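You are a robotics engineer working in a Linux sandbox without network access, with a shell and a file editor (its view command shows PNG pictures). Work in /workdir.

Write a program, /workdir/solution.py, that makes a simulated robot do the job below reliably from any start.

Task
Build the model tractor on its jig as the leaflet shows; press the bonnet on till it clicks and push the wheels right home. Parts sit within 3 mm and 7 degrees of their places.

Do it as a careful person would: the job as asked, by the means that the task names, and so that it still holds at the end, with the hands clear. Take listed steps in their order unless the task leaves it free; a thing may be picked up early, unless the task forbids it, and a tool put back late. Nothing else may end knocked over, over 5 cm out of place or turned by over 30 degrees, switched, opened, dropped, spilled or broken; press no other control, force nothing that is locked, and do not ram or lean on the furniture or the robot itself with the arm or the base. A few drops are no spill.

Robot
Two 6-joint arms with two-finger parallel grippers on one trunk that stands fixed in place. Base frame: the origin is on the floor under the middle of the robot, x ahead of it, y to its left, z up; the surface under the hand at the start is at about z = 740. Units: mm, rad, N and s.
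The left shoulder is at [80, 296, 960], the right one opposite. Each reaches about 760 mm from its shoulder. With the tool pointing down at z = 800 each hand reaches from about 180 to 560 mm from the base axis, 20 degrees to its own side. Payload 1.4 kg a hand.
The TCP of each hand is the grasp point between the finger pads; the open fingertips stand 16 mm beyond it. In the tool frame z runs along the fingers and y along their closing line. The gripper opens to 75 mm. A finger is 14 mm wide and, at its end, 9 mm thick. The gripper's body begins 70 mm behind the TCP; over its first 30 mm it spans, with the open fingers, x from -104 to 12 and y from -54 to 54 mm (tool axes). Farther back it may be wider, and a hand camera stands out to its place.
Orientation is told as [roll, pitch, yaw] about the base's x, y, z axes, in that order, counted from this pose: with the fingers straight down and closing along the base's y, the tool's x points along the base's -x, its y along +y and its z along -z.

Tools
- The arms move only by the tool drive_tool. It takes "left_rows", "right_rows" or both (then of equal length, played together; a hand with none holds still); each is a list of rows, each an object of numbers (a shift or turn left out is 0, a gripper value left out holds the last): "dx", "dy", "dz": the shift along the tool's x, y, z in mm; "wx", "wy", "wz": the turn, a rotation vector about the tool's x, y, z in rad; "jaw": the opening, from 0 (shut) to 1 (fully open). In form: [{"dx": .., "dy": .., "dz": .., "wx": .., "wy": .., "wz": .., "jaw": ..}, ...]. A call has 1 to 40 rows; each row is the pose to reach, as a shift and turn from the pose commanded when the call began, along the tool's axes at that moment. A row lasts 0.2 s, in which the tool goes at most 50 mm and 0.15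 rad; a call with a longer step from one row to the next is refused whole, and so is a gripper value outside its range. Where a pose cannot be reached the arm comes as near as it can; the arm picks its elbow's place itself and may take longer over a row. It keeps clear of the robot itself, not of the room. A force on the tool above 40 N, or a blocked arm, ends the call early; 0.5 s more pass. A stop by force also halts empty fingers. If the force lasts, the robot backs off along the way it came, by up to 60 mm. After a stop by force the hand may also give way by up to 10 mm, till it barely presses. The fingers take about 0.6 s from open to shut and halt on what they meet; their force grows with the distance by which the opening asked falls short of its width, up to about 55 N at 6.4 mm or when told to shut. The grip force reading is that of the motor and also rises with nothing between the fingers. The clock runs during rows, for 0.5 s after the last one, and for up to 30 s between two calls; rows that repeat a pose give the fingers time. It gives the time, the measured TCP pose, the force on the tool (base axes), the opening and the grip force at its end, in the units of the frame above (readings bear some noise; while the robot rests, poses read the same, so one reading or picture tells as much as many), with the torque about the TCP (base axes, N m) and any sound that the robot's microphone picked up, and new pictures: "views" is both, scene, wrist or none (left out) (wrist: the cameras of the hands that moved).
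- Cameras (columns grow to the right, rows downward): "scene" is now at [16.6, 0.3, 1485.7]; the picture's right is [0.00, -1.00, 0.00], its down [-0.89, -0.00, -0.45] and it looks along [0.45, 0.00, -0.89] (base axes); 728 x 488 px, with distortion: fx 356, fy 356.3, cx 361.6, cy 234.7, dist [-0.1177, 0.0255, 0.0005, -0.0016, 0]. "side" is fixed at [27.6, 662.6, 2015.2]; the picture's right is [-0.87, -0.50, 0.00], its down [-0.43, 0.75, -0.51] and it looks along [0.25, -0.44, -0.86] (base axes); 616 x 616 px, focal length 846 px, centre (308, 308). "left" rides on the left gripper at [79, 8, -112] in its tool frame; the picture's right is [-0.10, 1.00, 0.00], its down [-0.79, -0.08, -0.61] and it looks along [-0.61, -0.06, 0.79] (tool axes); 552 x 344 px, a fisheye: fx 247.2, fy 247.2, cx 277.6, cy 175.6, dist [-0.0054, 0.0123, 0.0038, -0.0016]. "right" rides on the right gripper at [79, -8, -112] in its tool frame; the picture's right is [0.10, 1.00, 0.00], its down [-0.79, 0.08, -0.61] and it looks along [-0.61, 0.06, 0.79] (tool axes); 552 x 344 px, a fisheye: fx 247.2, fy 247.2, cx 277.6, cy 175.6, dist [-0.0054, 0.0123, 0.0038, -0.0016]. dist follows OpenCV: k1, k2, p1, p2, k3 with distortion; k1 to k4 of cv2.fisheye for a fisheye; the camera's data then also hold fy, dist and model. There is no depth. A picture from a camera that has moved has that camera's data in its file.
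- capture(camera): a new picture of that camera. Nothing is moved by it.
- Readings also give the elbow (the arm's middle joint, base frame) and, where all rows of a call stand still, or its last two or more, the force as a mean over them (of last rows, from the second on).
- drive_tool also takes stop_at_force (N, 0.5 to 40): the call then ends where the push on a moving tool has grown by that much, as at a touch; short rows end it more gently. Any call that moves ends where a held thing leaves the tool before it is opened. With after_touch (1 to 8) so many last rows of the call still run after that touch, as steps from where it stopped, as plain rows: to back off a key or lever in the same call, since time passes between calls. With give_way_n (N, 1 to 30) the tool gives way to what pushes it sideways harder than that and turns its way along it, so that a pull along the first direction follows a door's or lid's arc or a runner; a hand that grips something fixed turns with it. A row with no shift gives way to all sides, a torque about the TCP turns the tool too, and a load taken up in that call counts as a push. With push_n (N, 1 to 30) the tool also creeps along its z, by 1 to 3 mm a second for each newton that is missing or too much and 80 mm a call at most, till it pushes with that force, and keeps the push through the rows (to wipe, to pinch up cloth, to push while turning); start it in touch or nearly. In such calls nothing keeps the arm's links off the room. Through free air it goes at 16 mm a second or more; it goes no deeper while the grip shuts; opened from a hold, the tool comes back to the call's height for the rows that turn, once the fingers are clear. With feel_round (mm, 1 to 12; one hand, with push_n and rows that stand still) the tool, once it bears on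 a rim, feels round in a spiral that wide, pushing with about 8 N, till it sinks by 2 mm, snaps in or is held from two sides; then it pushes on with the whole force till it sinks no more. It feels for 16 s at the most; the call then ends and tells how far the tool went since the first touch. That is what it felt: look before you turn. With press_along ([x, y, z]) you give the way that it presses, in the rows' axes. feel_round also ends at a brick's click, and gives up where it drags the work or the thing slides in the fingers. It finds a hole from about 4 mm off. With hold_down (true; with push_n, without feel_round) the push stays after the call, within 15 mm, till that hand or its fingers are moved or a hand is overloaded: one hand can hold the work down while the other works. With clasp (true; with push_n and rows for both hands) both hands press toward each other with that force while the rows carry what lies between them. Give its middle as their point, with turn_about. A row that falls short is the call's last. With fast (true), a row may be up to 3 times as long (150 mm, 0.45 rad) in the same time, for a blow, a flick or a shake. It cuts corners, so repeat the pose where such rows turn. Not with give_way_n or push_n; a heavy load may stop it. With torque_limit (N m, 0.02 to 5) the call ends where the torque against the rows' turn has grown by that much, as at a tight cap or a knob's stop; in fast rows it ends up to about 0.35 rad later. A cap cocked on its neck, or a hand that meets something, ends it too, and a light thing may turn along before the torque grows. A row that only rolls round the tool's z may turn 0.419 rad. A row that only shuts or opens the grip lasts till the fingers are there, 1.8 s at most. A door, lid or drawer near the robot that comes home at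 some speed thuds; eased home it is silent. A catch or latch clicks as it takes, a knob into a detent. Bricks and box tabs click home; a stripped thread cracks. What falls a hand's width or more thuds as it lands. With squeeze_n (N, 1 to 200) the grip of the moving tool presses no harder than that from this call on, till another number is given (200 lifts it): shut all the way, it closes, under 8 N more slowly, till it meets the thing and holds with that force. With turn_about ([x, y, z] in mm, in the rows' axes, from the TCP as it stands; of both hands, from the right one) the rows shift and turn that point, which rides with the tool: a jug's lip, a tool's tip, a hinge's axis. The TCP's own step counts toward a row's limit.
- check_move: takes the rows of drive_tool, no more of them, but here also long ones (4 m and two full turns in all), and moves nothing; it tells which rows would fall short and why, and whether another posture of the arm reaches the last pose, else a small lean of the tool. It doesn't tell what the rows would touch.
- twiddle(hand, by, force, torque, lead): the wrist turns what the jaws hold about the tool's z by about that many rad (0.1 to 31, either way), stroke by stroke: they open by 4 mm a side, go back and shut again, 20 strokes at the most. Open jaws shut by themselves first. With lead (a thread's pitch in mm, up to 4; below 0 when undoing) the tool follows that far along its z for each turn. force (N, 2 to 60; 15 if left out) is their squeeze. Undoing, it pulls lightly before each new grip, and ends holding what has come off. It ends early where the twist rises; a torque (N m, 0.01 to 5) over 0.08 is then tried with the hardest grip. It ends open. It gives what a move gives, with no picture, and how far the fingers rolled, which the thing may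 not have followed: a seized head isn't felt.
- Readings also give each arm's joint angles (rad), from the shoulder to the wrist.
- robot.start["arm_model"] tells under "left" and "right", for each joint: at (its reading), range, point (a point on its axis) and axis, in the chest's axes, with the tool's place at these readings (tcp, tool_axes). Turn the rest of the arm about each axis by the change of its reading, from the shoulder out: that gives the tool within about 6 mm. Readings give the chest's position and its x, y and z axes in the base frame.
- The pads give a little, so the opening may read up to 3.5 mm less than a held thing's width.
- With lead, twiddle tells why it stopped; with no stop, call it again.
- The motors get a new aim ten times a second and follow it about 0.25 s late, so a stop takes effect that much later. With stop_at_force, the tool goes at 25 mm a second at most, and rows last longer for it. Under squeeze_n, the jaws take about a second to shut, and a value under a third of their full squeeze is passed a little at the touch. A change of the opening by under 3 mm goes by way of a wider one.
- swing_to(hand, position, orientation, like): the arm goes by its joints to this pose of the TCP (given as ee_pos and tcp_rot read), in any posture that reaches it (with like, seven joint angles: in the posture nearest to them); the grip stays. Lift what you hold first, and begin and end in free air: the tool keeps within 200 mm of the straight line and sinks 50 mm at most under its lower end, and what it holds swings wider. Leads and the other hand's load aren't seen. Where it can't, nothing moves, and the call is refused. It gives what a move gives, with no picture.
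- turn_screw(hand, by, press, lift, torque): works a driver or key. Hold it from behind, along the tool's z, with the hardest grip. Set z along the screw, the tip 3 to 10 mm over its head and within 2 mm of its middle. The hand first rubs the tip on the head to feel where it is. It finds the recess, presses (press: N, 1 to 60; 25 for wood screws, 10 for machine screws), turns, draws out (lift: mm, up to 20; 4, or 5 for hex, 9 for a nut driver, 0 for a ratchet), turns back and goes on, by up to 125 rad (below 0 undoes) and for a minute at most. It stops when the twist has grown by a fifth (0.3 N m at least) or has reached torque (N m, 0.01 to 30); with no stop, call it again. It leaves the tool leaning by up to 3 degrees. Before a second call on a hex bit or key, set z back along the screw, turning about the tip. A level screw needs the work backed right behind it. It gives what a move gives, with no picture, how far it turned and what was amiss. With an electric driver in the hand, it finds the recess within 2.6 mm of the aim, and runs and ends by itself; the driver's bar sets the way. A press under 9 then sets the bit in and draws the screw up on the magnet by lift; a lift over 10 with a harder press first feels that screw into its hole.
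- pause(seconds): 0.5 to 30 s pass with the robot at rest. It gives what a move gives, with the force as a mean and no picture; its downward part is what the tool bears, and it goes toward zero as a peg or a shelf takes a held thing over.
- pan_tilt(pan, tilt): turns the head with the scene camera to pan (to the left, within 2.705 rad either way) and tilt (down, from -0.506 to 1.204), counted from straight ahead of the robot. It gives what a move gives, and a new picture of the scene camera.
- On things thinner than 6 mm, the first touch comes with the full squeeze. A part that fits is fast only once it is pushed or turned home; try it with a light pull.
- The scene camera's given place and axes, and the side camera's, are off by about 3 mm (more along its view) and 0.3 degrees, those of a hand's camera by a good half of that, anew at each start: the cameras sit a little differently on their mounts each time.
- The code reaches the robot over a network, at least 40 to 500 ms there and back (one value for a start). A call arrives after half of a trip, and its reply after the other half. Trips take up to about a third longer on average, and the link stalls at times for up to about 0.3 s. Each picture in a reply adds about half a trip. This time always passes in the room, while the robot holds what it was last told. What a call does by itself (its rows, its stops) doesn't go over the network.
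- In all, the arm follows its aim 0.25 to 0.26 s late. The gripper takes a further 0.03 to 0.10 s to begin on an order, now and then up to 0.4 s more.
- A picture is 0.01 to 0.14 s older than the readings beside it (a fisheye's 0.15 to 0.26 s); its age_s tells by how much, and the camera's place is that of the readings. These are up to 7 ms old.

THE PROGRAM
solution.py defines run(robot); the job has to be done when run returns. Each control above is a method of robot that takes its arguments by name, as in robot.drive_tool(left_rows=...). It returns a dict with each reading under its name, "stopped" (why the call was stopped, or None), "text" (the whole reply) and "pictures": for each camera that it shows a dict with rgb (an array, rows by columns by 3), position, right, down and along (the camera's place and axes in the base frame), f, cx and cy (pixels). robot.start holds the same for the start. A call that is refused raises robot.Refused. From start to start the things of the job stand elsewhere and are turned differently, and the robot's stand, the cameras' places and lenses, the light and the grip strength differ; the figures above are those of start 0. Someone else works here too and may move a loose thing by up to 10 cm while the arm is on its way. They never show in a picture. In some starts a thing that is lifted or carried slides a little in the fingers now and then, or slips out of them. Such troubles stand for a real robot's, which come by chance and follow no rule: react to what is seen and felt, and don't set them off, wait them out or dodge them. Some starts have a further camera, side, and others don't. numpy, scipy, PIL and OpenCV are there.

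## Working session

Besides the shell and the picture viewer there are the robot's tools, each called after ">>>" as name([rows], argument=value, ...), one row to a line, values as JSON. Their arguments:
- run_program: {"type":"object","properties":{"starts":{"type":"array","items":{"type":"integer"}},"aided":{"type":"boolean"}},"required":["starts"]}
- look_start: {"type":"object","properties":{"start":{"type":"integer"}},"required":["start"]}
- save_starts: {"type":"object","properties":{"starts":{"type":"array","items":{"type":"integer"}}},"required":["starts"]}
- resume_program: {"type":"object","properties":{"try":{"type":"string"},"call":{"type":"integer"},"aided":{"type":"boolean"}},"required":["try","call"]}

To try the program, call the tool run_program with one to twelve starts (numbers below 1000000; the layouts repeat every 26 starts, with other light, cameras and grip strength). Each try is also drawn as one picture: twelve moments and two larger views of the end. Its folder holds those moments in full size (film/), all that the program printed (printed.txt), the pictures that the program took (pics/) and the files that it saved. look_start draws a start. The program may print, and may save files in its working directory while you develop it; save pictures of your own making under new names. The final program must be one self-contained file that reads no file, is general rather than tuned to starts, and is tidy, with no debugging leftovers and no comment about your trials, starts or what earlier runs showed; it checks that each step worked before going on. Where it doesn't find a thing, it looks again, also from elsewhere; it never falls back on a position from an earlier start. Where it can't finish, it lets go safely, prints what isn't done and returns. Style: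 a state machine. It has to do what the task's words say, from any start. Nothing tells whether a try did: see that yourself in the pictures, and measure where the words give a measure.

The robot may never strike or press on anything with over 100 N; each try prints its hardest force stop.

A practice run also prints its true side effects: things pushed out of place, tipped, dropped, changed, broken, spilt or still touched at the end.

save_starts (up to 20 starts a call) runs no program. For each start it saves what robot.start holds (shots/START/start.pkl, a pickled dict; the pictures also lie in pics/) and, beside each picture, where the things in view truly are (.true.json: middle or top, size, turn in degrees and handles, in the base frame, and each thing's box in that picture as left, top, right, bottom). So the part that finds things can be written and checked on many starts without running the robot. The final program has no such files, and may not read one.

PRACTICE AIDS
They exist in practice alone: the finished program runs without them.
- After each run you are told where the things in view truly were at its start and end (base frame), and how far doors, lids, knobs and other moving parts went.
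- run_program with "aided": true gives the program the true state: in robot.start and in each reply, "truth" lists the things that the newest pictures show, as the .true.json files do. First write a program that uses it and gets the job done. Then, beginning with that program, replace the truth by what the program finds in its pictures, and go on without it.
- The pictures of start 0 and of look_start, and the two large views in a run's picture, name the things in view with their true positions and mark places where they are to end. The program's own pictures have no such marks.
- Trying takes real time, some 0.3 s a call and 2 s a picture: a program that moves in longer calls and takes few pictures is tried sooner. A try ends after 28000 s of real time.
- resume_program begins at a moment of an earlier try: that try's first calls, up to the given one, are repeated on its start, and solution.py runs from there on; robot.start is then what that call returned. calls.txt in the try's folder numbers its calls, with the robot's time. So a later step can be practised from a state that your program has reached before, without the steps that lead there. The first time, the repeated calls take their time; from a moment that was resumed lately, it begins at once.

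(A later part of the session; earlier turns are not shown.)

```bash
cd /workdir && cat src/30_mat.py src/40_shape.py src/45_models.py
```

```text
# ----------------------------------------------------------------------------------------------
# The mat: its printed grid tells where a camera is. Board frame: origin on the mat under the
# middle of the chassis, x across the tractor (away from the robot), y toward its nose, z up.
# ----------------------------------------------------------------------------------------------
MAT_LO, MAT_HI = np.array([-123.0, -308.5]), np.array([194.0, 308.5])
HALF_ROW = np.array([10.22, 29.46, 49.86, 69.15, 89.6, 108.89, 129.33, 148.63, 169.07, 188.31, 208.76, 228, 248.45,
                     267.79, 288.13, 300.16])
LINES = (np.array([-103.38, -83.81, -63.74, -44.21, -24.09, -4.77, 15.36, 34.93, 55, 74.47, 94.55, 114.12, 134.19,
                   153.56, 173.74, 185.78]),
         np.r_[-HALF_ROW[::-1], HALF_ROW])
PITCH = (19.8, 19.86)


def blueness(rgb):
    f = cv2.GaussianBlur(rgb.astype(np.float32), (0, 0), 0.8)
    return (f[..., 2] - f[..., 0]) / (f.sum(-1) + 25)


def mat_mask(rgb):
    b = blueness(rgb)
    strong = b[b > 0.12]
    level = np.median(strong) if strong.size > 200 else 0.24
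    return b > 0.55 * level


def ridge_points(rgb, mask):
    """Middles and directions of the thin light lines on the mat."""
    inside = cv2.morphologyEx(mask.astype(np.uint8), cv2.MORPH_CLOSE, np.ones((3, 3), np.uint8))
    inside = cv2.erode(inside, np.ones((7, 7), np.uint8)) > 0
    g = np.log(cv2.GaussianBlur(rgb[..., :2].astype(np.float32).mean(-1), (0, 0), 1.0) + 8)
    gy, gx = np.gradient(g)
    xx, yy, xy = (cv2.Sobel(g, cv2.CV_32F, a, b, ksize=3) / 4 for a, b in ((2, 0), (0, 2), (1, 1)))
    strength = np.hypot((xx - yy) / 2, xy) - (xx + yy) / 2
    a, b = (cv2.GaussianBlur(m * strength, (0, 0), 1.8) for m in (yy - xx, -2 * xy))
    angle = 0.5 * np.arctan2(b, a)
    nx, ny = np.cos(angle), np.sin(angle)
    curve = xx * nx * nx + 2 * xy * nx * ny + yy * ny * ny
    t = -(gx * nx + gy * ny) / np.minimum(curve, -1e-6)
    floor = max(0.006, 1.5 * np.median(np.abs(curve[inside]))) if inside.any() else 1
    v, u = np.nonzero(inside & (curve < -floor) & (np.abs(t * nx) <= 0.55) & (np.abs(t * ny) <= 0.55))
    n = np.stack([nx[v, u], ny[v, u]], 1).astype(float)
    return np.stack([u, v], 1) + n * t[v, u, None], n[:, ::-1] * [1, -1]


def on_plane(cam, rays, z=0.0):
    d = rays @ cam[:3, :3].T
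    return cam[:3, 3] + d * ((z - cam[2, 3]) / np.minimum(d[..., 2], -1e-3))[..., None]


class Grid:
    """The grid lines that one picture shows."""

    def __init__(self, rgb, lens):
        self.mask = mat_mask(rgb)
        uv, along = ridge_points(rgb, self.mask)
        self.f = lens.f[0]
        self.rays = lens.rays(uv)
        self.planes = unit(np.cross(self.rays, lens.rays(uv + along)))

    def families(self, cam):
        """For each line piece: the board coordinate that is constant along it, and whether it is usable."""
        n = self.planes @ cam[:3, :3].T
        d = self.rays @ cam[:3, :3].T
        slant = np.abs(n[:, :2]) / np.sqrt(1 - d[:, :2] ** 2)
        return slant.argmax(1), (slant.min(1) < 0.35) & (d[:, 2] < -0.3)

    def search(self, cam, span):
        """Turns (by up to span degrees) and shifts of the camera at which the lines repeat as printed."""
        k, ok = self.families(cam)
        d = self.rays @ cam[:3, :3].T
        steps = deg(np.arange(-span, span + 0.1, 1.5))
        turns = np.stack(np.meshgrid(steps, steps, steps), -1).reshape(-1, 3)
        Rs = Rotation.from_rotvec(turns).as_matrix().astype(np.float32)
        heights = cam[2, 3] * (1 + 0.016 * np.arange(-1, 1.01, 1 / max(2, round(65 * (4 + span) / cam[2, 3])))
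                               * max(2, round(65 * (4 + span) / cam[2, 3])))
        sums = []
        for a in (0, 1):
            mine = np.nonzero(ok & (k == a))[0]
            if len(mine) < 15:
                return []
            mine = mine[np.argsort(d[mine, 2])][:max(150, int(0.75 * len(mine)))]
            q = Rs @ d[mine[::max(1, len(mine) // 200)]].T.astype(np.float32)
            wave = (q[:, a] / -q[:, 2])[:, None] * (2 * np.pi / PITCH[a] * heights).astype(np.float32)[:, None]
            sums.append(np.cos(wave).mean(-1) + 1j * np.sin(wave).mean(-1))
        score = np.abs(sums[0]) + np.abs(sums[1])
        found = []
        for i in np.argsort(-score.max(1))[:3]:
            j = score[i].argmax()
            step = [0, 0, heights[j] - cam[2, 3]]
            for a in (0, 1):
                printed = np.exp(2j * np.pi / PITCH[a] * (LINES[a][1:-1] - cam[a, 3])).sum()
                step[a] = np.angle(printed * np.conj(sums[a][i, j])) / (2 * np.pi) * PITCH[a]
            found.append(nudged(cam, np.r_[step, turns[i]]))
        return found

    def terms(self, cam, width):
        """Misses (px) of the line pieces, their slopes for a nudge of the camera, and their weights."""
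        k, ok = self.families(cam)
        p = on_plane(cam, self.rays)
        at = p[np.arange(len(p)), k]
        for a in (0, 1):
            lines = LINES[a]
            at[k == a] = lines[np.searchsorted((lines[1:] + lines[:-1]) / 2, at[k == a])]
            ok &= (p[:, a] > lines[0] - 3) & (p[:, a] < lines[-1] + 3)
        k, at, d = k[ok], at[ok], self.rays[ok] @ cam[:3, :3].T
        across = np.eye(3)[k]
        v = across * (at - cam[k, 3])[:, None] - EZ * cam[2, 3]
        n = np.cross(np.eye(3)[1 - k], v)
        n = unit(n)
        e = self.f * (n * d).sum(1)
        reach = cam[2, 3] / -d[:, 2]
        J = self.f * np.hstack([n / reach[:, None], np.cross(d, n)])
        return e, J, np.maximum(1 - (e / width) ** 2, 0) ** 2

    def settle(self, cam, widths=(5, 4, 3, 2.5, 2, 1.5, 1.5)):
        """Fits the camera to the lines. Gives its pose, the weight of the support and its information."""
        damp = np.diag([0.02] * 3 + [500.0] * 3)
        for width in widths:
            e, J, w = self.terms(cam, width)
            H = (J.T * w) @ J
            cam = nudged(cam, -np.linalg.solve(H + damp, (J.T * w) @ e))
        return cam, float(w.sum()), H


def outline_score(mask, lens, cam):
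    """How well the blue of a picture keeps to the mat's outline."""
    v, u = np.mgrid[2:lens.height:4, 2:lens.width:4].reshape(2, -1)
    p = on_plane(cam, lens.rays(np.stack([u, v], 1)[mask[v, u]]))[:, :2]
    beyond = np.maximum(MAT_LO - p, p - MAT_HI).max(1)
    return -float((beyond > 2).sum())


def locate_camera(rgb, lens, guess, spread):
    """The camera's pose and its information from the grid, given a guess with its covariance; None if unsure."""
    grid = Grid(rgb, lens)
    if len(grid.rays) < 150:
        return None
    shift_sd, turn_sd = (np.sqrt(np.linalg.eigvalsh(block)[-1]) for block in (spread[:3, :3], spread[3:, 3:]))
    starts = [guess] if shift_sd < 2.5 else []
    if shift_sd > 0.9:
        starts += grid.search(guess, 1.5 * min(5, round(np.degrees(turn_sd) * 1.6 + 1)))
    if not starts:
        return None
    cam, support, H = max((grid.settle(start) for start in starts), key=lambda fit: fit[1])
    if shift_sd > 4:
        cells = [shifted(cam, (i * PITCH[0], j * PITCH[1], 0)) for i in range(-2, 3) for j in range(-2, 3)]
        fits = [grid.settle(cell, (2.5, 1.5)) for cell in cells]
        odds = [fit[1] / 20 + outline_score(grid.mask, lens, fit[0]) / 2
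                - gap(guess, fit[0]) @ np.linalg.solve(spread, gap(guess, fit[0])) / 2 for fit in fits]
        cam, support, H = grid.settle(fits[np.argmax(odds)][0], (1.5, 1.5))
    miss = gap(guess, cam)
    H = H / 4
    if support < max(100, 0.3 * len(grid.terms(cam, 1.5)[0])):
        return None
    if miss @ np.linalg.solve(spread + np.linalg.inv(H + 1e-6 * np.eye(6)), miss) > 250:
        return None
    return cam, H
# ----------------------------------------------------------------------------------------------
# Shapes: unions of painted convex solids, with their edges, surfaces and distance fields
# ----------------------------------------------------------------------------------------------
def box(xs, ys, zs, paint):
    return [(np.array([(x, y, z) for x in xs for y in ys for z in zs], float), paint)]


def pm(half, middle=0.0):
    return middle - half, middle + half


def rod(axis, middle, radius, ends, paint, sides=20):
    """A cylinder (or cone, with two radii) along axis 0, 1 or 2; middle gives the two other coordinates."""
    a = (np.arange(sides) + 0.5) * 2 * np.pi / sides
    radii = np.broadcast_to(radius, 2) * (1 + 3.3 / sides ** 2)
    rings = [np.insert(middle + r * np.stack([np.cos(a), np.sin(a)], 1), axis, end, 1) for r, end in zip(radii, ends)]
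    return [(np.vstack(rings), paint)]


def prism(axis, outline, ends, paint):
    return [(np.vstack([np.insert(np.array(outline, float), axis, end, 1) for end in ends]), paint)]


def loft(sections, paint):
    """Solids between neighbouring sections, each a list of points."""
    return [(np.array([*a, *b], float), paint) for a, b in zip(sections, sections[1:])]


def pocket(x, y, half_x, half_y, wall, zs, paint):
    """Four walls round an opening."""
    walls = []
    for s in (-1, 1):
        walls += box((x + s * half_x, x + s * (half_x + wall)), pm(half_y + wall, y), zs, paint)
        walls += box(pm(half_x, x), (y + s * half_y, y + s * (half_y + wall)), zs, paint)
    return walls


def moved(solids, T):
    return [(apply(T, v), paint) for v, paint in solids]


def both_sides(solids, axis=0):
    return solids + [(v * (1 - 2 * np.eye(3)[axis]), paint) for v, paint in solids]


class Shape:
    def __init__(self, solids, spacing=1.6):
        self.solids, self.spacing = solids, spacing
        self.paints = [paint for _, paint in solids]
        self.verts = np.vstack([v for v, _ in solids])
        self.lo, self.hi = self.verts.min(0), self.verts.max(0)
        self.middle = (self.lo + self.hi) / 2
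        self.radius = np.linalg.norm(self.verts - self.middle, axis=1).max()
        planes, self.creases, self.faces, first = [], [], [], 0
        for i, (v, _) in enumerate(solids):
            hull = ConvexHull(v)
            same = np.abs(hull.equations[:, None] - hull.equations).max(-1) < 1e-4
            face = same.argmax(1)
            planes.append(hull.equations[np.unique(face)])
            for t, others in enumerate(hull.neighbors):
                for o in others[(others > t) & (face[others] != face[t])]:
                    a, b = np.intersect1d(hull.simplices[t], hull.simplices[o]) + first
                    self.creases.append((a, b, hull.equations[t, :3], hull.equations[o, :3], i))
            for f in np.unique(face):
                n, ring = hull.equations[f, :3], np.unique(hull.simplices[face == f])
                d = v[ring] - v[ring].mean(0)
                self.faces.append((ring[np.argsort(angle_about(n, d[0], d))] + first, n, i))
            first += len(v)
        self.starts = np.cumsum([0] + [len(p) for p in planes[:-1]])
        self.planes = np.vstack(planes).astype(np.float32)

    def depths(self, pts):
        """How far each point lies outside each solid."""
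        return np.maximum.reduceat(self.planes[:, :3] @ pts.T.astype(np.float32) + self.planes[:, 3:], self.starts).T

    def hits(self, eye, dirs):
        """For rays from one point: the multiple of each direction at which it enters the shape, and the solid."""
        reach, solid = np.full(len(dirs), np.inf), np.zeros(len(dirs), int)
        u = unit(dirs)
        off = self.middle - eye
        close = np.nonzero(off @ off - (u @ off) ** 2 < self.radius ** 2)[0]
        out = (self.planes[:, :3] @ eye + self.planes[:, 3]).astype(np.float32)[:, None]
        for i in range(0, len(close), 1500):
            some = close[i:i + 1500]
            rate = self.planes[:, :3] @ dirs[some].T.astype(np.float32)
            rate[np.abs(rate) < 1e-9] = 1e-9
            t = -out / rate
            enter = np.maximum.reduceat(np.where(rate < 0, t, -np.inf), self.starts)
            leave = np.minimum.reduceat(np.where(rate > 0, t, np.inf), self.starts)
            enter[(enter > leave) | (enter < 0)] = np.inf
            reach[some], solid[some] = enter.min(0), enter.argmin(0)
        return reach, solid

    @cached_property
    def edges(self):
        """Points on the edges that can show: place, direction, the two faces' normals, sharpness and solid."""
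        rows = []
        for a, b, n1, n2, i in self.creases:
            count = max(1, round(size(self.verts[a] - self.verts[b]) / self.spacing))
            rows += [(a, b, i, (k + 0.5) / count, *n1, *n2) for k in range(count)]
        rows = np.array(rows)
        (a, b, solid), share, n1, n2 = rows[:, :3].T.astype(int), rows[:, 3:4], rows[:, 4:7], rows[:, 7:]
        p = self.verts[a] * (1 - share) + self.verts[b] * share
        kind = np.unique(self.paints, return_inverse=True)[1]
        cosine = (n1 * n2).sum(1, keepdims=True)
        over1, over2 = unit(n1 - cosine * n2), unit(n2 - cosine * n1)
        beside = [self.depths(p + 0.3 * d - 0.15 * n) for d, n in ((over1, n2), (over2, n1))]
        alike = (kind[solid][:, None] == kind) & (solid[:, None] != np.arange(len(kind)))
        seam = (beside[0] < 0) & alike, (beside[1] < 0) & alike
        covered = (self.depths(p + 0.25 * unit(n1 + n2)) < 0).any(1)
        buried = (self.depths(p + 0.1 * (n1 - over1)) < 0).any(1) & (self.depths(p + 0.1 * (n2 - over2)) < 0).any(1)
        keep = ~buried & (covered | ~(seam[0].any(1) | seam[1].any(1)))
        return SimpleNamespace(p=p[keep], t=unit(self.verts[b] - self.verts[a])[keep], n1=n1[keep], n2=n2[keep],
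                               sharp=cosine[keep, 0] < 0.75, solid=solid[keep], ends=(a[keep], b[keep], share[keep]))

    @cached_property
    def skin(self):
        """Points spread over the outer surface."""
        pts = [self.verts]
        step = max(3.0, self.radius / 12)
        for a, b, *_ in self.creases:
            pts.append(np.linspace(self.verts[a], self.verts[b], 2 + int(size(self.verts[a] - self.verts[b]) / step)))
        for ring, _, _ in self.faces:
            rim, middle = self.verts[ring], self.verts[ring].mean(0)
            rim = np.vstack([np.linspace(a, b, 2 + int(size(a - b) / step)) for a, b in zip(rim, np.roll(rim, 1, 0))])
            pts += [middle + k * (rim - middle) for k in np.arange(0, 1, step / np.abs(rim - middle).max())]
        pts = np.vstack(pts)
        pts = pts[np.unique(np.round(pts / step), axis=0, return_index=True)[1]]
        return pts[self.depths(pts).min(1) > -0.5]

    @cached_property
    def field(self):
        step = max(1.0, self.radius / 60)
        origin = self.lo - FIELD_RANGE
        count = np.ceil((self.hi - self.lo + 2 * FIELD_RANGE) / step).astype(int) + 1
        depth = np.full(count, 9.0, np.float32)
        for (v, _), planes in zip(self.solids, np.split(self.planes, self.starts[1:])):
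            lo, hi = (np.round((c - origin) / step).astype(int) for c in (v.min(0) - 3 * step, v.max(0) + 4 * step))
            x, y, z = np.ix_(*[(origin[i] + step * np.arange(lo[i], hi[i])).astype(np.float32) for i in range(3)])
            d = reduce(np.maximum, (a * x + b * y + c * z + e for a, b, c, e in planes))
            part = depth[lo[0]:hi[0], lo[1]:hi[1], lo[2]:hi[2]]
            np.minimum(part, d, out=part)
        outer = ndimage.distance_transform_edt(depth > 0.6 * step) * step
        return origin, step, np.where(depth < 2 * step, depth, outer).astype(np.float32)

    def distance(self, pts):
        """Distance of points (in the shape's frame) from it, up to FIELD_RANGE."""
        near = ((pts > self.lo - FIELD_RANGE) & (pts < self.hi + FIELD_RANGE)).all(-1)
        d = np.full(near.shape, FIELD_RANGE)
        if near.any():
            origin, step, values = self.field
            d[near] = ndimage.map_coordinates(values, ((pts[near] - origin) / step).T, order=1, mode='nearest')
        return np.minimum(d, FIELD_RANGE)
# ----------------------------------------------------------------------------------------------
# Models (mm). The chassis lies in the board frame; each part has its axes as on the tractor.
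# ----------------------------------------------------------------------------------------------
TABLE_Z = -10.0
MIRROR_Y = np.diag([1.0, -1.0, 1.0, 1.0])

CHASSIS = Shape(
    box(pm(14.9), (10.2, 93.7), (38.4, 45.4), 'grey') + box(pm(14.8), (-75.6, 10.2), (38.4, 63.3), 'grey')
    + box(pm(14.85), (-0.6, 8.7), (63.3, 85.6), 'grey') + box(pm(33.7), pm(4.7, 70.05), (27.6, 37.4), 'grey')
    + pocket(0, 80.9, 12.9, 7.0, 1.5, (45.4, 51.5), 'grey') + pocket(0, 39.8, 12.1, 25.2, 1.5, (45.4, 50.6), 'grey')
    + pocket(0, -56, 7.8, 7.8, 1.6, (63.3, 72.6), 'grey') + box(pm(6.8), (-93.9, -75.6), (39.5, 42.7), 'black')
    + rod(2, (0, -16), 4.7, (63.3, 93.7), 'black', 12) + rod(2, (0, -16), 2.8, (93.7, 105.2), 'black', 12)
    + both_sides(box((14.8, 35.7), pm(11.6, -55), (41.7, 58.4), 'grey')
                 + pocket(28, -55, 2.45, 9.5, 2.2, (58.4, 68.6), 'grey')
                 + box((14.8, 31.8), (-42.6, -4.1), (41.5, 43.5), 'black')
                 + rod(0, (-55, 49.7), 3.5, (35.7, 60), 'steel', 12)
                 + rod(0, (70, 31.7), 2.4, (33.7, 50.1), 'steel', 12)), 2.5)
JIG = Shape(box(pm(11.9), (94.7, 100.8), (0, 43.8), 'wood') + box(pm(14), (44.1, 58), (0, 38), 'wood')
            + box(pm(14), (-70, -50), (0, 38), 'wood')
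            + both_sides(box((15.5, 20.9), (44.1, 58), (0, 43.7), 'wood')
                         + box((15.5, 20.9), (-1.8, 7.9), (0, 43.6), 'wood')
                         + box((8.1, 17.8), (-82.9, -76.6), (0, 47.8), 'wood')), 3)
HOLDERS = {'exhaust': [(55, 160, 0)], 'front wheel': [(135, -135, 24.2), (135, -230, 24.2)],
           'rear wheel': [(-80, -190, 41), (20, -250, 41)]}
FIXTURES = [(JIG, pose()), (Shape(rod(2, (0, 0), 7.7, (0, 7.6), 'wood', 12)), pose(HOLDERS['exhaust'][0]))]
FIXTURES += [(Shape(pocket(0, 0, *half, 4, (0, height), 'wood')), pose((x, y, 0)))
             for half, height, places in (((2.7, 9.8), 8, [(145, 110, 0), (145, 5, 0)]),
                                          ((7.5, 16), 5.5, HOLDERS['front wheel']),
                                          ((12, 27.5), 6, HOLDERS['rear wheel'])) for x, y, _ in places]


def bonnet_solids():
    roof = [(s * x, z) for x, z in ((18.1, 15.7), (15.4, 19.3), (9, 21.6), (3, 22.3)) for s in (-1, 1)]
    top = [(x, y, z) for x, z in roof for y in (-45.9, 42.3)] + [(x, 46.1, 9.9 + 0.37 * z) for x, z in roof]
    top += [(x, y, 14.7) for x in pm(18.1) for y in (-45.9, 46.1)]
    return ([(np.array(top), 'red')] + both_sides(box((16.4, 18.1), (-45.9, 46.1), (0, 14.7), 'red'))
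            + box(pm(16.4), (44.1, 46.1), (4.2, 14.7), 'red') + rod(2, (0, -28.8), 3.2, (21.5, 23.7), 'steel', 12)
            + rod(2, (0, 17.1), 6.4, (21.5, 31.6), 'black', 16) + rod(2, (0, 17.1), 3.3, (30, 31.62), 'hole', 12))


def steering_solids():
    a, b = np.arange(21) * np.pi / 10, (np.arange(6) + 0.5) * np.pi / 3
    r, z = 16.0 + 1.25 * np.cos(b), 9.7 + 1.25 * np.sin(b)
    return (rod(2, (0, 0), 6.3, (0, 11.75), 'black', 16) + rod(2, (0, 0), 3.3, (-0.02, 11.77), 'hole', 12)
            + loft([np.stack([r * np.cos(t), r * np.sin(t), z], 1) for t in a], 'black'))


def mudguard_solids():
    def arc(radius):
        a = np.linspace(-0.7, 0.7, 9)
        return np.stack([radius * np.sin(a), radius * np.cos(a) - 9], 1)

    roof = [[(x, *p) for x in (-1.8, 16.6) for p in pair] for pair in zip(arc(47.3), arc(49.55))]
    return (box(pm(1.85), pm(8.85), (0, 10.4), 'red') + loft(roof, 'red')
            + prism(0, [(-11.9, 10.4), (11.9, 10.4), *arc(48.5)], pm(1.75), 'red'))


def wheel_solids(radius, half, rim, boss, boss_half, bore):
    return (rod(0, (0, 0), radius, pm(half), 'black', 28) + rod(0, (0, 0), rim, pm(half + 0.2), 'cream', 24)
            + rod(0, (0, 0), boss, pm(boss_half), 'cream', 12) + rod(0, (0, 0), bore, pm(boss_half + 0.02), 'hole', 12))


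SHAPES = {
    'radiator': Shape(box(pm(11.9), pm(5.85), (0, 39.4), 'black') + box(pm(10), pm(5.87), (8, 37), 'grille')),
    'engine': Shape(box(pm(10.9), pm(23.8), (0, 21.2), 'green') + box(pm(6.7), pm(21), (21.2, 30.2), 'steel')),
    'bonnet': Shape(bonnet_solids(), 2),
    'exhaust': Shape(rod(2, (0, 0), 2.9, (0, 9.7), 'steel', 12) + rod(2, (0, 0), 5.8, (9.7, 33.4), 'steel', 16)
                     + rod(2, (0, 0), 2.35, (33.4, 51.7), 'black', 12), 1.2),
    'seat': Shape(box(pm(6.85), pm(6.85), (0, 15.3), 'black') + box(pm(13.55), (-12.3, 11.7), (15.3, 18.3), 'yellow')
                  + prism(0, [(-13.7, 18.3), (-9.4, 18.3), (-14.5, 36.5), (-9.4, 36.7)], pm(13.3), 'yellow')),
    'steering wheel': Shape(steering_solids()),
    'mudguard': Shape(mudguard_solids()),
    'front wheel': Shape(wheel_solids(23.1, 5.75, 15.3, 7.3, 6.45, 3.1)),
    'rear wheel': Shape(wheel_solids(41.2, 10.05, 26.7, 7.5, 10.9, 4.1), 2.5),
}

FINGER_SOLIDS = loft([[(x, y, z) for x in (back, 5.9) for y in (inner, outer)] for z, back, inner, outer in (
    (14.5, -5.4, -0.1, 2.4), (2.4, -17, 0, 4.25), (-17.6, -34.2, 1.1, 8.9), (-34.6, -50, 2.2, 16.7),
    (-55.6, -76, 4.1, 24.5), (-64, -76, 4.1, 24.5))], 'robot')
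PALM_SOLIDS = (box((-104, 8), pm(47), (-100, -63), 'robot') + rod(2, (-44, 0), 30, (-200, -100), 'robot', 8)
               + box((-102, -70), pm(30), (-114, -100), 'robot'))
FINGER = Shape(FINGER_SOLIDS + box((-102, -76), (4, 25), (-64, -54), 'robot'), 2.5)
PALM = Shape(PALM_SOLIDS)
FINGER_HULL = Shape(FINGER.solids + box(pm(7), (0, 9), (-20, 16), 'robot'))
PALM_HULL = Shape(PALM_SOLIDS + box((-10, 62), pm(14), (-122, -104), 'robot')
                  + box((62, 102), pm(24), (-136, -94), 'robot'))


def finger_poses(tool, opening):
    finger = pose((0, opening / 2, 0))
    return [tool @ finger, tool @ MIRROR_Y @ finger]
```

```bash
cd /workdir && cat dev/e4.py dev/lib.py dev/mfit.py dev/mk.py; cat mont.py
```

```text
import pickle,time
def run(robot):
    rng=np.random.default_rng(int(robot.start['left_ee_pos'][0]*10))
    ex=[t for t in robot.start['truth'] if t['name']=='exhaust stack'][0]['centre']; B=pose((ex[0]-55,ex[1]-160,750))
    arms={s:Arm(robot.start,s) for s in ('left','right')}; log=[]
    for a in arms.values(): a.calibration.from_base=inv(B)
    def go(a,path,step=35,hold=2,care=1.0,look=False,tag=None,raw=False):
        before=a.q; cs,ms=a.commands(path if raw else paced(a,path,step),care); cs=within_row_limits(a.command,list(cs)+[cs[-1]]*hold)
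        while cs:
            now,cs=cs[:40],cs[40:]; r=robot.drive_tool(**{a.side+'_rows':as_rows(a.command,now)},views='wrist' if look and not cs else 'none'); a.command=now[-1]
            if r['stopped']: print(r['stopped'])
        a.read(r,ms); pred=a.tool; rec=dict(side=a.side,tag=tag,before=before,q=a.q,want=ms[-1],lag=a.lag,way=a.way,slack=a.slack.copy(),pred=pred,lags=dict(a.lags),qc=a.chain.ik(a.command)[0],goal=path[-1],t=r['t'],force=r[a.side+'_force'],moment=r[a.side+'_moment']); a.learn_lags(before)
        if look:
            p=r['pictures'][a.side]; c=a.calibration; res=locate_camera(p['rgb'],Lens(p),c.camera(a.q,a.slack)[0],c.spread(a.q,a.slack))
            if res: c.learn(a.q,a.slack,*res); rec['true']=res[0]@inv(a.mount)
            else: print('no fix')
        log.append(rec); return rec
    for a in arms.values(): go(a,[a.links_for(inv(B)@pose((230,480*a.sign,1000),TOOL_DOWN))[0]])
    P=np.array([0,0,20.])
    for a in arms.values():
        def sample(z):
            while 1:
                T=pose([rng.uniform(-60,40),rng.uniform(-60,90),z],turn([rng.normal()*0.15,rng.uniform(-0.4,0.05),0])@turn([0,0,rng.uniform(-2,2)])@TOOL_DOWN)
                if a.links_for(T)[1]>0.1 and a.links_for(shifted(T,40*EZ))[1]>0.1: return T
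        for i in range(5): go(a,[a.links_for(sample(rng.uniform(170,230)))[0]],look=True)
        for i in range(9):
            T=sample(150); o=[]
            go(a,[a.links_for(shifted(T,35*EZ))[0]],look=True,tag='far')
            def show(rec,T):
                rec['T']=T
                if 'true' in rec: e=apply(rec['true'],P)-apply(T,P); o.append('%.1f,%.1f,%.1f/%.1f'%(*e,apart(rec['true'],T)[1]))
            show(go(a,a.links_for(shifted(T,np.outer([24,12,0],EZ)))[0],step=10,look=True,tag='near'),T)
            for k in range(4): show(go(a,[a.correction(T,P)],care=0.95,hold=3,look=True,tag='fix',raw=True),T)
            T2=shifted(T,-4*EZ); show(go(a,a.links+a.links_for(shifted(a.tool,np.outer([-2,-4],EZ)))[0]-a.links_for(a.tool)[0],step=2,look=True,tag='down'),T2)
            print(' '.join(o)); pickle.dump(log,open('log.pkl','wb'))
        go(a,[a.links_for(shifted(T,60*EZ))[0],a.links_for(inv(B)@pose((230,480*a.sign,1000),TOOL_DOWN))[0]])
import glob, json, pickle, os, sys, time
_src = ''.join(open(f).read() + '\n\n' for f in sorted(glob.glob('/workdir/src/*.py')))
open('/tmp/_all.py','w').write(_src)
exec(compile(_src, '/tmp/_all.py', 'exec'))
sys.path.insert(0,'/workdir')
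from mont import mont
norm=lambda v:float(np.linalg.norm(v))
np.set_printoptions(precision=2, suppress=True, linewidth=170)
def loadpic(f):
    f=f[:-4] if f.endswith('.png') else f
    d=json.load(open(f+'.json')); d['rgb']=cv2.imread(f+'.png')[:,:,::-1].copy()
    for k in ('position','right','down','along'): d[k]=np.array(d[k])
    return d
def campose(d):
    R=np.stack([d['right'],d['down'],d['along']],1); u,s,vt=np.linalg.svd(R)
    return pose(d['position'],u@vt)
def save(f,rgb): cv2.imwrite(f,np.clip(rgb,0,255).astype(np.uint8)[:,:,::-1] if rgb.ndim==3 else np.clip(rgb,0,255).astype(np.uint8))
def truths(s):
    th={}
    for f in glob.glob(f'/workdir/shots/{s}/pics/*.true.json'):
        for t in json.load(open(f))['things']: th[(t['name'],tuple(t['centre']))]=t
    return list(th.values())
def board_true(s):
    ex=[t for t in truths(s%26) if t['name']=='exhaust stack'][0]['centre']
    return pose((ex[0]-55,ex[1]-160,750))
def plot(series,w=900,h=220,title=''):
    im=np.full((h,w,3),255,np.uint8); al=np.concatenate([np.asarray(s,float) for s in series]); lo,hi=al.min(),al.max()+1e-9
    cols=[(255,0,0),(0,0,255),(0,150,0),(200,0,200),(0,160,160),(120,120,0)]
    if lo<0<hi: y=int(h-10-(0-lo)/(hi-lo)*(h-20)); cv2.line(im,(0,y),(w,y),(200,200,200))
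    for s,c in zip(series,cols):
        p=np.stack([np.linspace(10,w-10,len(s)),h-10-(np.asarray(s)-lo)/(hi-lo)*(h-20)],1).astype(np.int32)
        cv2.polylines(im,[p],False,c,1)
        for q in p: cv2.circle(im,tuple(map(int,q)),2,c,-1)
    cv2.putText(im,f'{title} [{lo:.3g},{hi:.3g}]',(5,15),0,0.5,(0,0,0)); return im
def scatter(sets,w=450,h=260,title=''):
    im=np.full((h,w,3),255,np.uint8); al=np.concatenate([np.asarray(s,float) for s in sets]); lo,hi=al.min(0),al.max(0)+1e-9
    f=lambda p:(int(10+(p[0]-lo[0])/(hi[0]-lo[0])*(w-20)),int(h-10-(p[1]-lo[1])/(hi[1]-lo[1])*(h-20)))
    for x in range(-100,101,10): cv2.line(im,f((x,lo[1])),f((x,hi[1])),(225,225,225) if x else (150,150,150))
    for y in range(-100,101,5): cv2.line(im,f((lo[0],y)),f((hi[0],y)),(225,225,225) if y else (150,150,150))
    for s,c in zip(sets,[(255,0,0),(0,0,255),(0,150,0),(200,0,200),(0,160,160),(120,120,0)]):
        for p in s: cv2.circle(im,f(p),2,c,-1)
    cv2.putText(im,f'{title} {lo.round(0)} {hi.round(0)}',(5,15),0,0.45,(0,0,0)); return im
def lastrun(s): return sorted(glob.glob(f'/workdir/runs/*_start{s}'),key=lambda f:int(os.path.basename(f).split('_')[0]))[-1]
def survey(files=('survey1.pkl',)):
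    V=[]
    for fn in files:
        for (s,side),(st,B,C,D) in pickle.load(open('/workdir/dev/'+fn,'rb')).items():
            for x in D: V.append(dict(s=s,side=side,f=x['f'],T=x['T'],H=x['H'],r=x['r']))
    return V
def pin(v,target,size,px=500,up=None):
    """pinhole close-up toward target (board frame), 'size' mm across; returns image and projector"""
    d=loadpic(v['f']); L=Lens(d); T=v['T']; z=np.asarray(target,float)-T[:3,3]; dist=norm(z); z=unit(z)
    up=np.asarray(up if up is not None else (EZ if z[2]>-0.93 else EX),float); x=unit(np.cross(z,up)); y=np.cross(z,x)
    R=np.stack([x,y,z],1); f=px*dist/size; g=(np.arange(px)-px/2+0.5)/f
    rays=np.stack([*np.meshgrid(g,g),np.ones((px,px))],-1)@R.T@T[:3,:3]
    uv=L.project(rays).astype(np.float32); im=cv2.remap(d['rgb'],uv[...,0],uv[...,1],cv2.INTER_LANCZOS4)[:,:,::-1].copy()
    def proj(p):
        c=(np.asarray(p,float)-T[:3,3])@R; return c[...,:2]/c[...,2:]*f+px/2-0.5
    return im,proj
def seen(v,p,margin=25):
    L=v.get('L') or v.setdefault('L',Lens(loadpic(v['f']))); uv=L.project(apply(inv(v['T']),p))
    if not(margin<uv[1]<260 and np.hypot(uv[0]-277,uv[1]-175)<270-margin): return False
    return uv[1]<145-margin*0.6 or (225+margin<uv[0]<335-margin and uv[1]<240)  or (abs(uv[0]-280)>170)
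def gam(im,g=0.7): return (255*(im/255.)**g).astype(np.uint8)
def best(p,n,vs,minang=25):
    p=np.asarray(p,float)
    c=sorted([v for v in vs if seen(v,p)],key=lambda v:norm(v['T'][:3,3]-p)); o=[]
    for v in c:
        if all(np.degrees(np.arccos(min(1,unit(v['T'][:3,3]-p)@unit(w['T'][:3,3]-p))))>minang for w in o): o.append(v)
    return o[:n]
def tri(prs,pts,px,cols,x0=(0,0,50)):
    from scipy.optimize import least_squares
    f=lambda X:np.concatenate([prs[int(v//px)*cols+int(u//px)](X)-[u%px,v%px] for u,v in pts])
    r=least_squares(f,x0); return r.x.round(1),round(float(np.abs(r.fun).max()),1)
from lib import *
def vis_edges(sh,T,cam,occ=()):
    E=sh.edges; eye=apply(inv(T),cam[:3,3]); d=E.p-eye; u=unit(d)
    a,b=(E.n1*u).sum(1),(E.n2*u).sum(1); sil=a*b<0
    idx=np.nonzero(sil|(E.sharp&(a<-0.12)&(b<-0.12)))[0]
    dist=np.linalg.norm(d[idx],axis=1)
    ok=sh.hits(eye,u[idx])[0]>dist-0.8
    for o,To in occ: ok&=o.hits(apply(inv(To),cam[:3,3]),u[idx]@(To[:3,:3].T@T[:3,:3]).T)[0]>dist-0.8
    return idx[ok],sil[idx[ok]]
def peaks(img,uv,n,R):
    ts=np.arange(-R-1,R+1.01,0.5); tv=n[:,::-1]*[1,-1]; prof=0
    for k in (-0.8,0,0.8):
        q=(uv[:,None]+n[:,None]*ts[:,None]+k*tv[:,None]).astype(np.float32); prof=prof+cv2.remap(img,q[...,0],q[...,1],cv2.INTER_CUBIC)/3
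    g=np.linalg.norm(prof[:,2:]-prof[:,:-2],axis=-1); l,c,r=g[:,:-2],g[:,1:-1],g[:,2:]
    pk=(c>l)&(c>=r); t=ts[2:-2]+0.25*(l-r)/np.minimum(l-2*c+r,-1e-6)
    return t,np.where(pk,c,0)
_c={}
def vdata(v):
    if v['f'] not in _c:
        d=loadpic(v['f']); _c[v['f']]=(d['rgb'],Lens(d))
    return _c[v['f']]
def gripmask(side,_m={}):
    if side not in _m:
        ims=[cv2.imread(f).max(-1) for f in sorted(glob.glob(f'/workdir/runs/007_start0/pics/*_{side}.png'))]
        _m[side]=cv2.dilate((np.percentile(ims,30,axis=0)<75).astype(np.uint8)*(np.percentile(ims,85,axis=0)<110).astype(np.uint8),np.ones((17,17)))>0
    return _m[side]
def fit(build,P,obs,sigmas=(2.5,2,1.5,1,0.8,0.7),fixed=(),free=None,spacing=1.6,psd=2.0,occ=None,mask=True,camfree=False):
    """obs: list of (view,key); free: dict key->[T, sd6] object poses"""
    names=[k for k in P if k not in fixed]; P=dict(P); keys=list(free); P0=dict(P); T0={k:free[k][0] for k in keys}
    n=len(names)+6*len(keys)
    for sg in sigmas:
        sh=Shape(build(SimpleNamespace(**P)),spacing); a,b,s=sh.edges.ends
        dV=np.zeros((len(a),3,len(names)))
        for i,k in enumerate(names):
            V=np.vstack([v for v,_ in build(SimpleNamespace(**{**P,k:P[k]+0.01}))]); dv=(V-sh.verts)/0.01; dV[:,:,i]=dv[a]*(1-s)+dv[b]*s
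        H=np.zeros((n,n)); g=np.zeros(n); tot=0; sw=0; se=0
        for v,key in obs:
            rgb,L=vdata(v); T=free[key][0]; cam=v['T']; idx,sil=vis_edges(sh,T,cam,occ(v) if occ else ())
            if len(idx)<5: continue
            M=inv(cam)@T; pc=apply(M,sh.edges.p[idx]); uv=L.project(pc)
            Jp=np.stack([(L.project(pc+0.01*e)-uv)/0.01 for e in np.eye(3)],-1)
            tv=np.einsum('nij,nj->ni',Jp,sh.edges.t[idx]@M[:3,:3].T); ln=np.linalg.norm(tv,axis=1); nn=unit(tv)[:,::-1]*[1,-1]
            ok=(uv[:,1]>6)&(uv[:,1]<338)&(np.hypot(uv[:,0]-276,uv[:,1]-172)<262)&(pc[:,2]>0)
            if mask: ui=np.clip(uv.round().astype(int),0,[551,343]); ok&=~gripmask(v['side'])[ui[:,1],ui[:,0]]
            if ok.sum()<5: continue
            idx,uv,Jp,nn,ln,sil=[x[ok] for x in (idx,uv,Jp,nn,ln,sil)]
            t,st=peaks(rgb.astype(np.float32),uv,nn,int(np.ceil(2.5*sg)))
            w=np.clip((st-6)/40,0,1)*np.exp(-0.5*(t/sg)**2); W=w.sum(1); e=(w*t).sum(1)/(W+1e-9); W=W/(W+0.15)*np.minimum(ln*spacing/2,1)
            Jn=np.einsum('ni,nij->nj',nn,Jp)@cam[:3,:3].T
            J=np.zeros((len(idx),n)); J[:,:len(names)]=np.einsum('ni,nik->nk',Jn@T[:3,:3],dV[idx]); o=len(names)+6*keys.index(key)
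            J[:,o:o+3]=Jn; J[:,o+3:o+6]=np.cross(sh.edges.p[idx]@T[:3,:3].T,Jn)
            H+=(J.T*W)@J; g+=(J.T*W)@e; tot+=len(idx); sw+=W.sum(); se+=(W*e*e).sum()
        pr=np.r_[np.full(len(names),psd),np.concatenate([free[k][1] for k in keys])]**-2.0
        r0=np.r_[[P0[k]-P[k] for k in names],np.concatenate([gap(free[k][0],T0[k]) for k in keys])]
        A=H/8+np.diag(pr); x=np.linalg.solve(A,g/8+pr*r0)
        for i,k in enumerate(names): P[k]=round(float(P[k]+x[i]),2)
        for j,k in enumerate(keys): free[k][0]=nudged(free[k][0],x[len(names)+6*j:][:6])
    sd=np.sqrt(np.diag(np.linalg.inv(A)))
    print('pts',tot,'w %.2f rms %.2f'%(sw/tot,np.sqrt(se/sw)),' '.join(f"{k}={P[k]}"+('?' if sd[i]>0.3 else '') for i,k in enumerate(names)))
    return P
def overlay(v,sh,T,target,size,px=480,g=0.7,occ=(),both=False):
    im,pr=pin(v,target,size,px); im=gam(im,g); raw=im.copy()
    if sh is not None:
        idx,sil=vis_edges(sh,T,v['T'],occ)
        for q,s in zip(pr(apply(T,sh.edges.p[idx])),sil): cv2.circle(im,(int(q[0]*8),int(q[1]*8)),7,(0,255,0) if s else (255,0,255),-1,cv2.LINE_AA,3)
    cv2.putText(im,f"{v.get('s')} {v['f'][-13:-4]}",(5,15),0,0.45,(0,255,255))
    return np.vstack([raw,im]) if both else im
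"""usage: mk.py [exp.py]  -> writes solution.py from src/*.py (+ the experiment, which overrides run)"""
import glob,sys
src='\n\n'.join(open(f).read().rstrip('\n')+'\n' for f in sorted(glob.glob('/workdir/src/*.py')))
for f in sys.argv[1:]: src+='\n\n'+open(f).read()
compile(src,'solution.py','exec')
open('/workdir/solution.py','w').write(src); print(len(src.splitlines()),'lines')
import sys,cv2,numpy as np
def mont(files,out,cols=2,s=1.5,crop=None,rot=False):
    ims=[]
    for f in files:
        im=cv2.imread(f) if isinstance(f,str) else f
        if crop: im=im[crop[1]:crop[3],crop[0]:crop[2]]
        if rot: im=im[::-1,::-1]
        im=cv2.resize(im,None,fx=s,fy=s,interpolation=cv2.INTER_CUBIC) if s!=1 else im.copy()
        if isinstance(f,str): cv2.putText(im,f.split('/')[-1][:-4],(5,15),0,0.5,(0,255,255),1)
        ims.append(im)
    h=max(i.shape[0] for i in ims); w=max(i.shape[1] for i in ims)
    ims=[cv2.copyMakeBorder(i,0,h-i.shape[0],0,w-i.shape[1],0) for i in ims]
    while len(ims)%cols: ims.append(np.zeros_like(ims[0]))
    cv2.imwrite(out,np.vstack([np.hstack(ims[i:i+cols]) for i in range(0,len(ims),cols)]))
if __name__=='__main__':
    import glob
    d=sys.argv[1]; cols=int(sys.argv[2]); s=float(sys.argv[3])
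    crop=None; a=sys.argv[4:]
    if ',' in a[0]: crop=[int(x) for x in a[0].split(',')]; a=a[1:]
    mont([sorted(glob.glob(f'{d}/pics/{x.zfill(3)}*.png'))[0] for x in a],'v/a.png',cols,s,crop)
```

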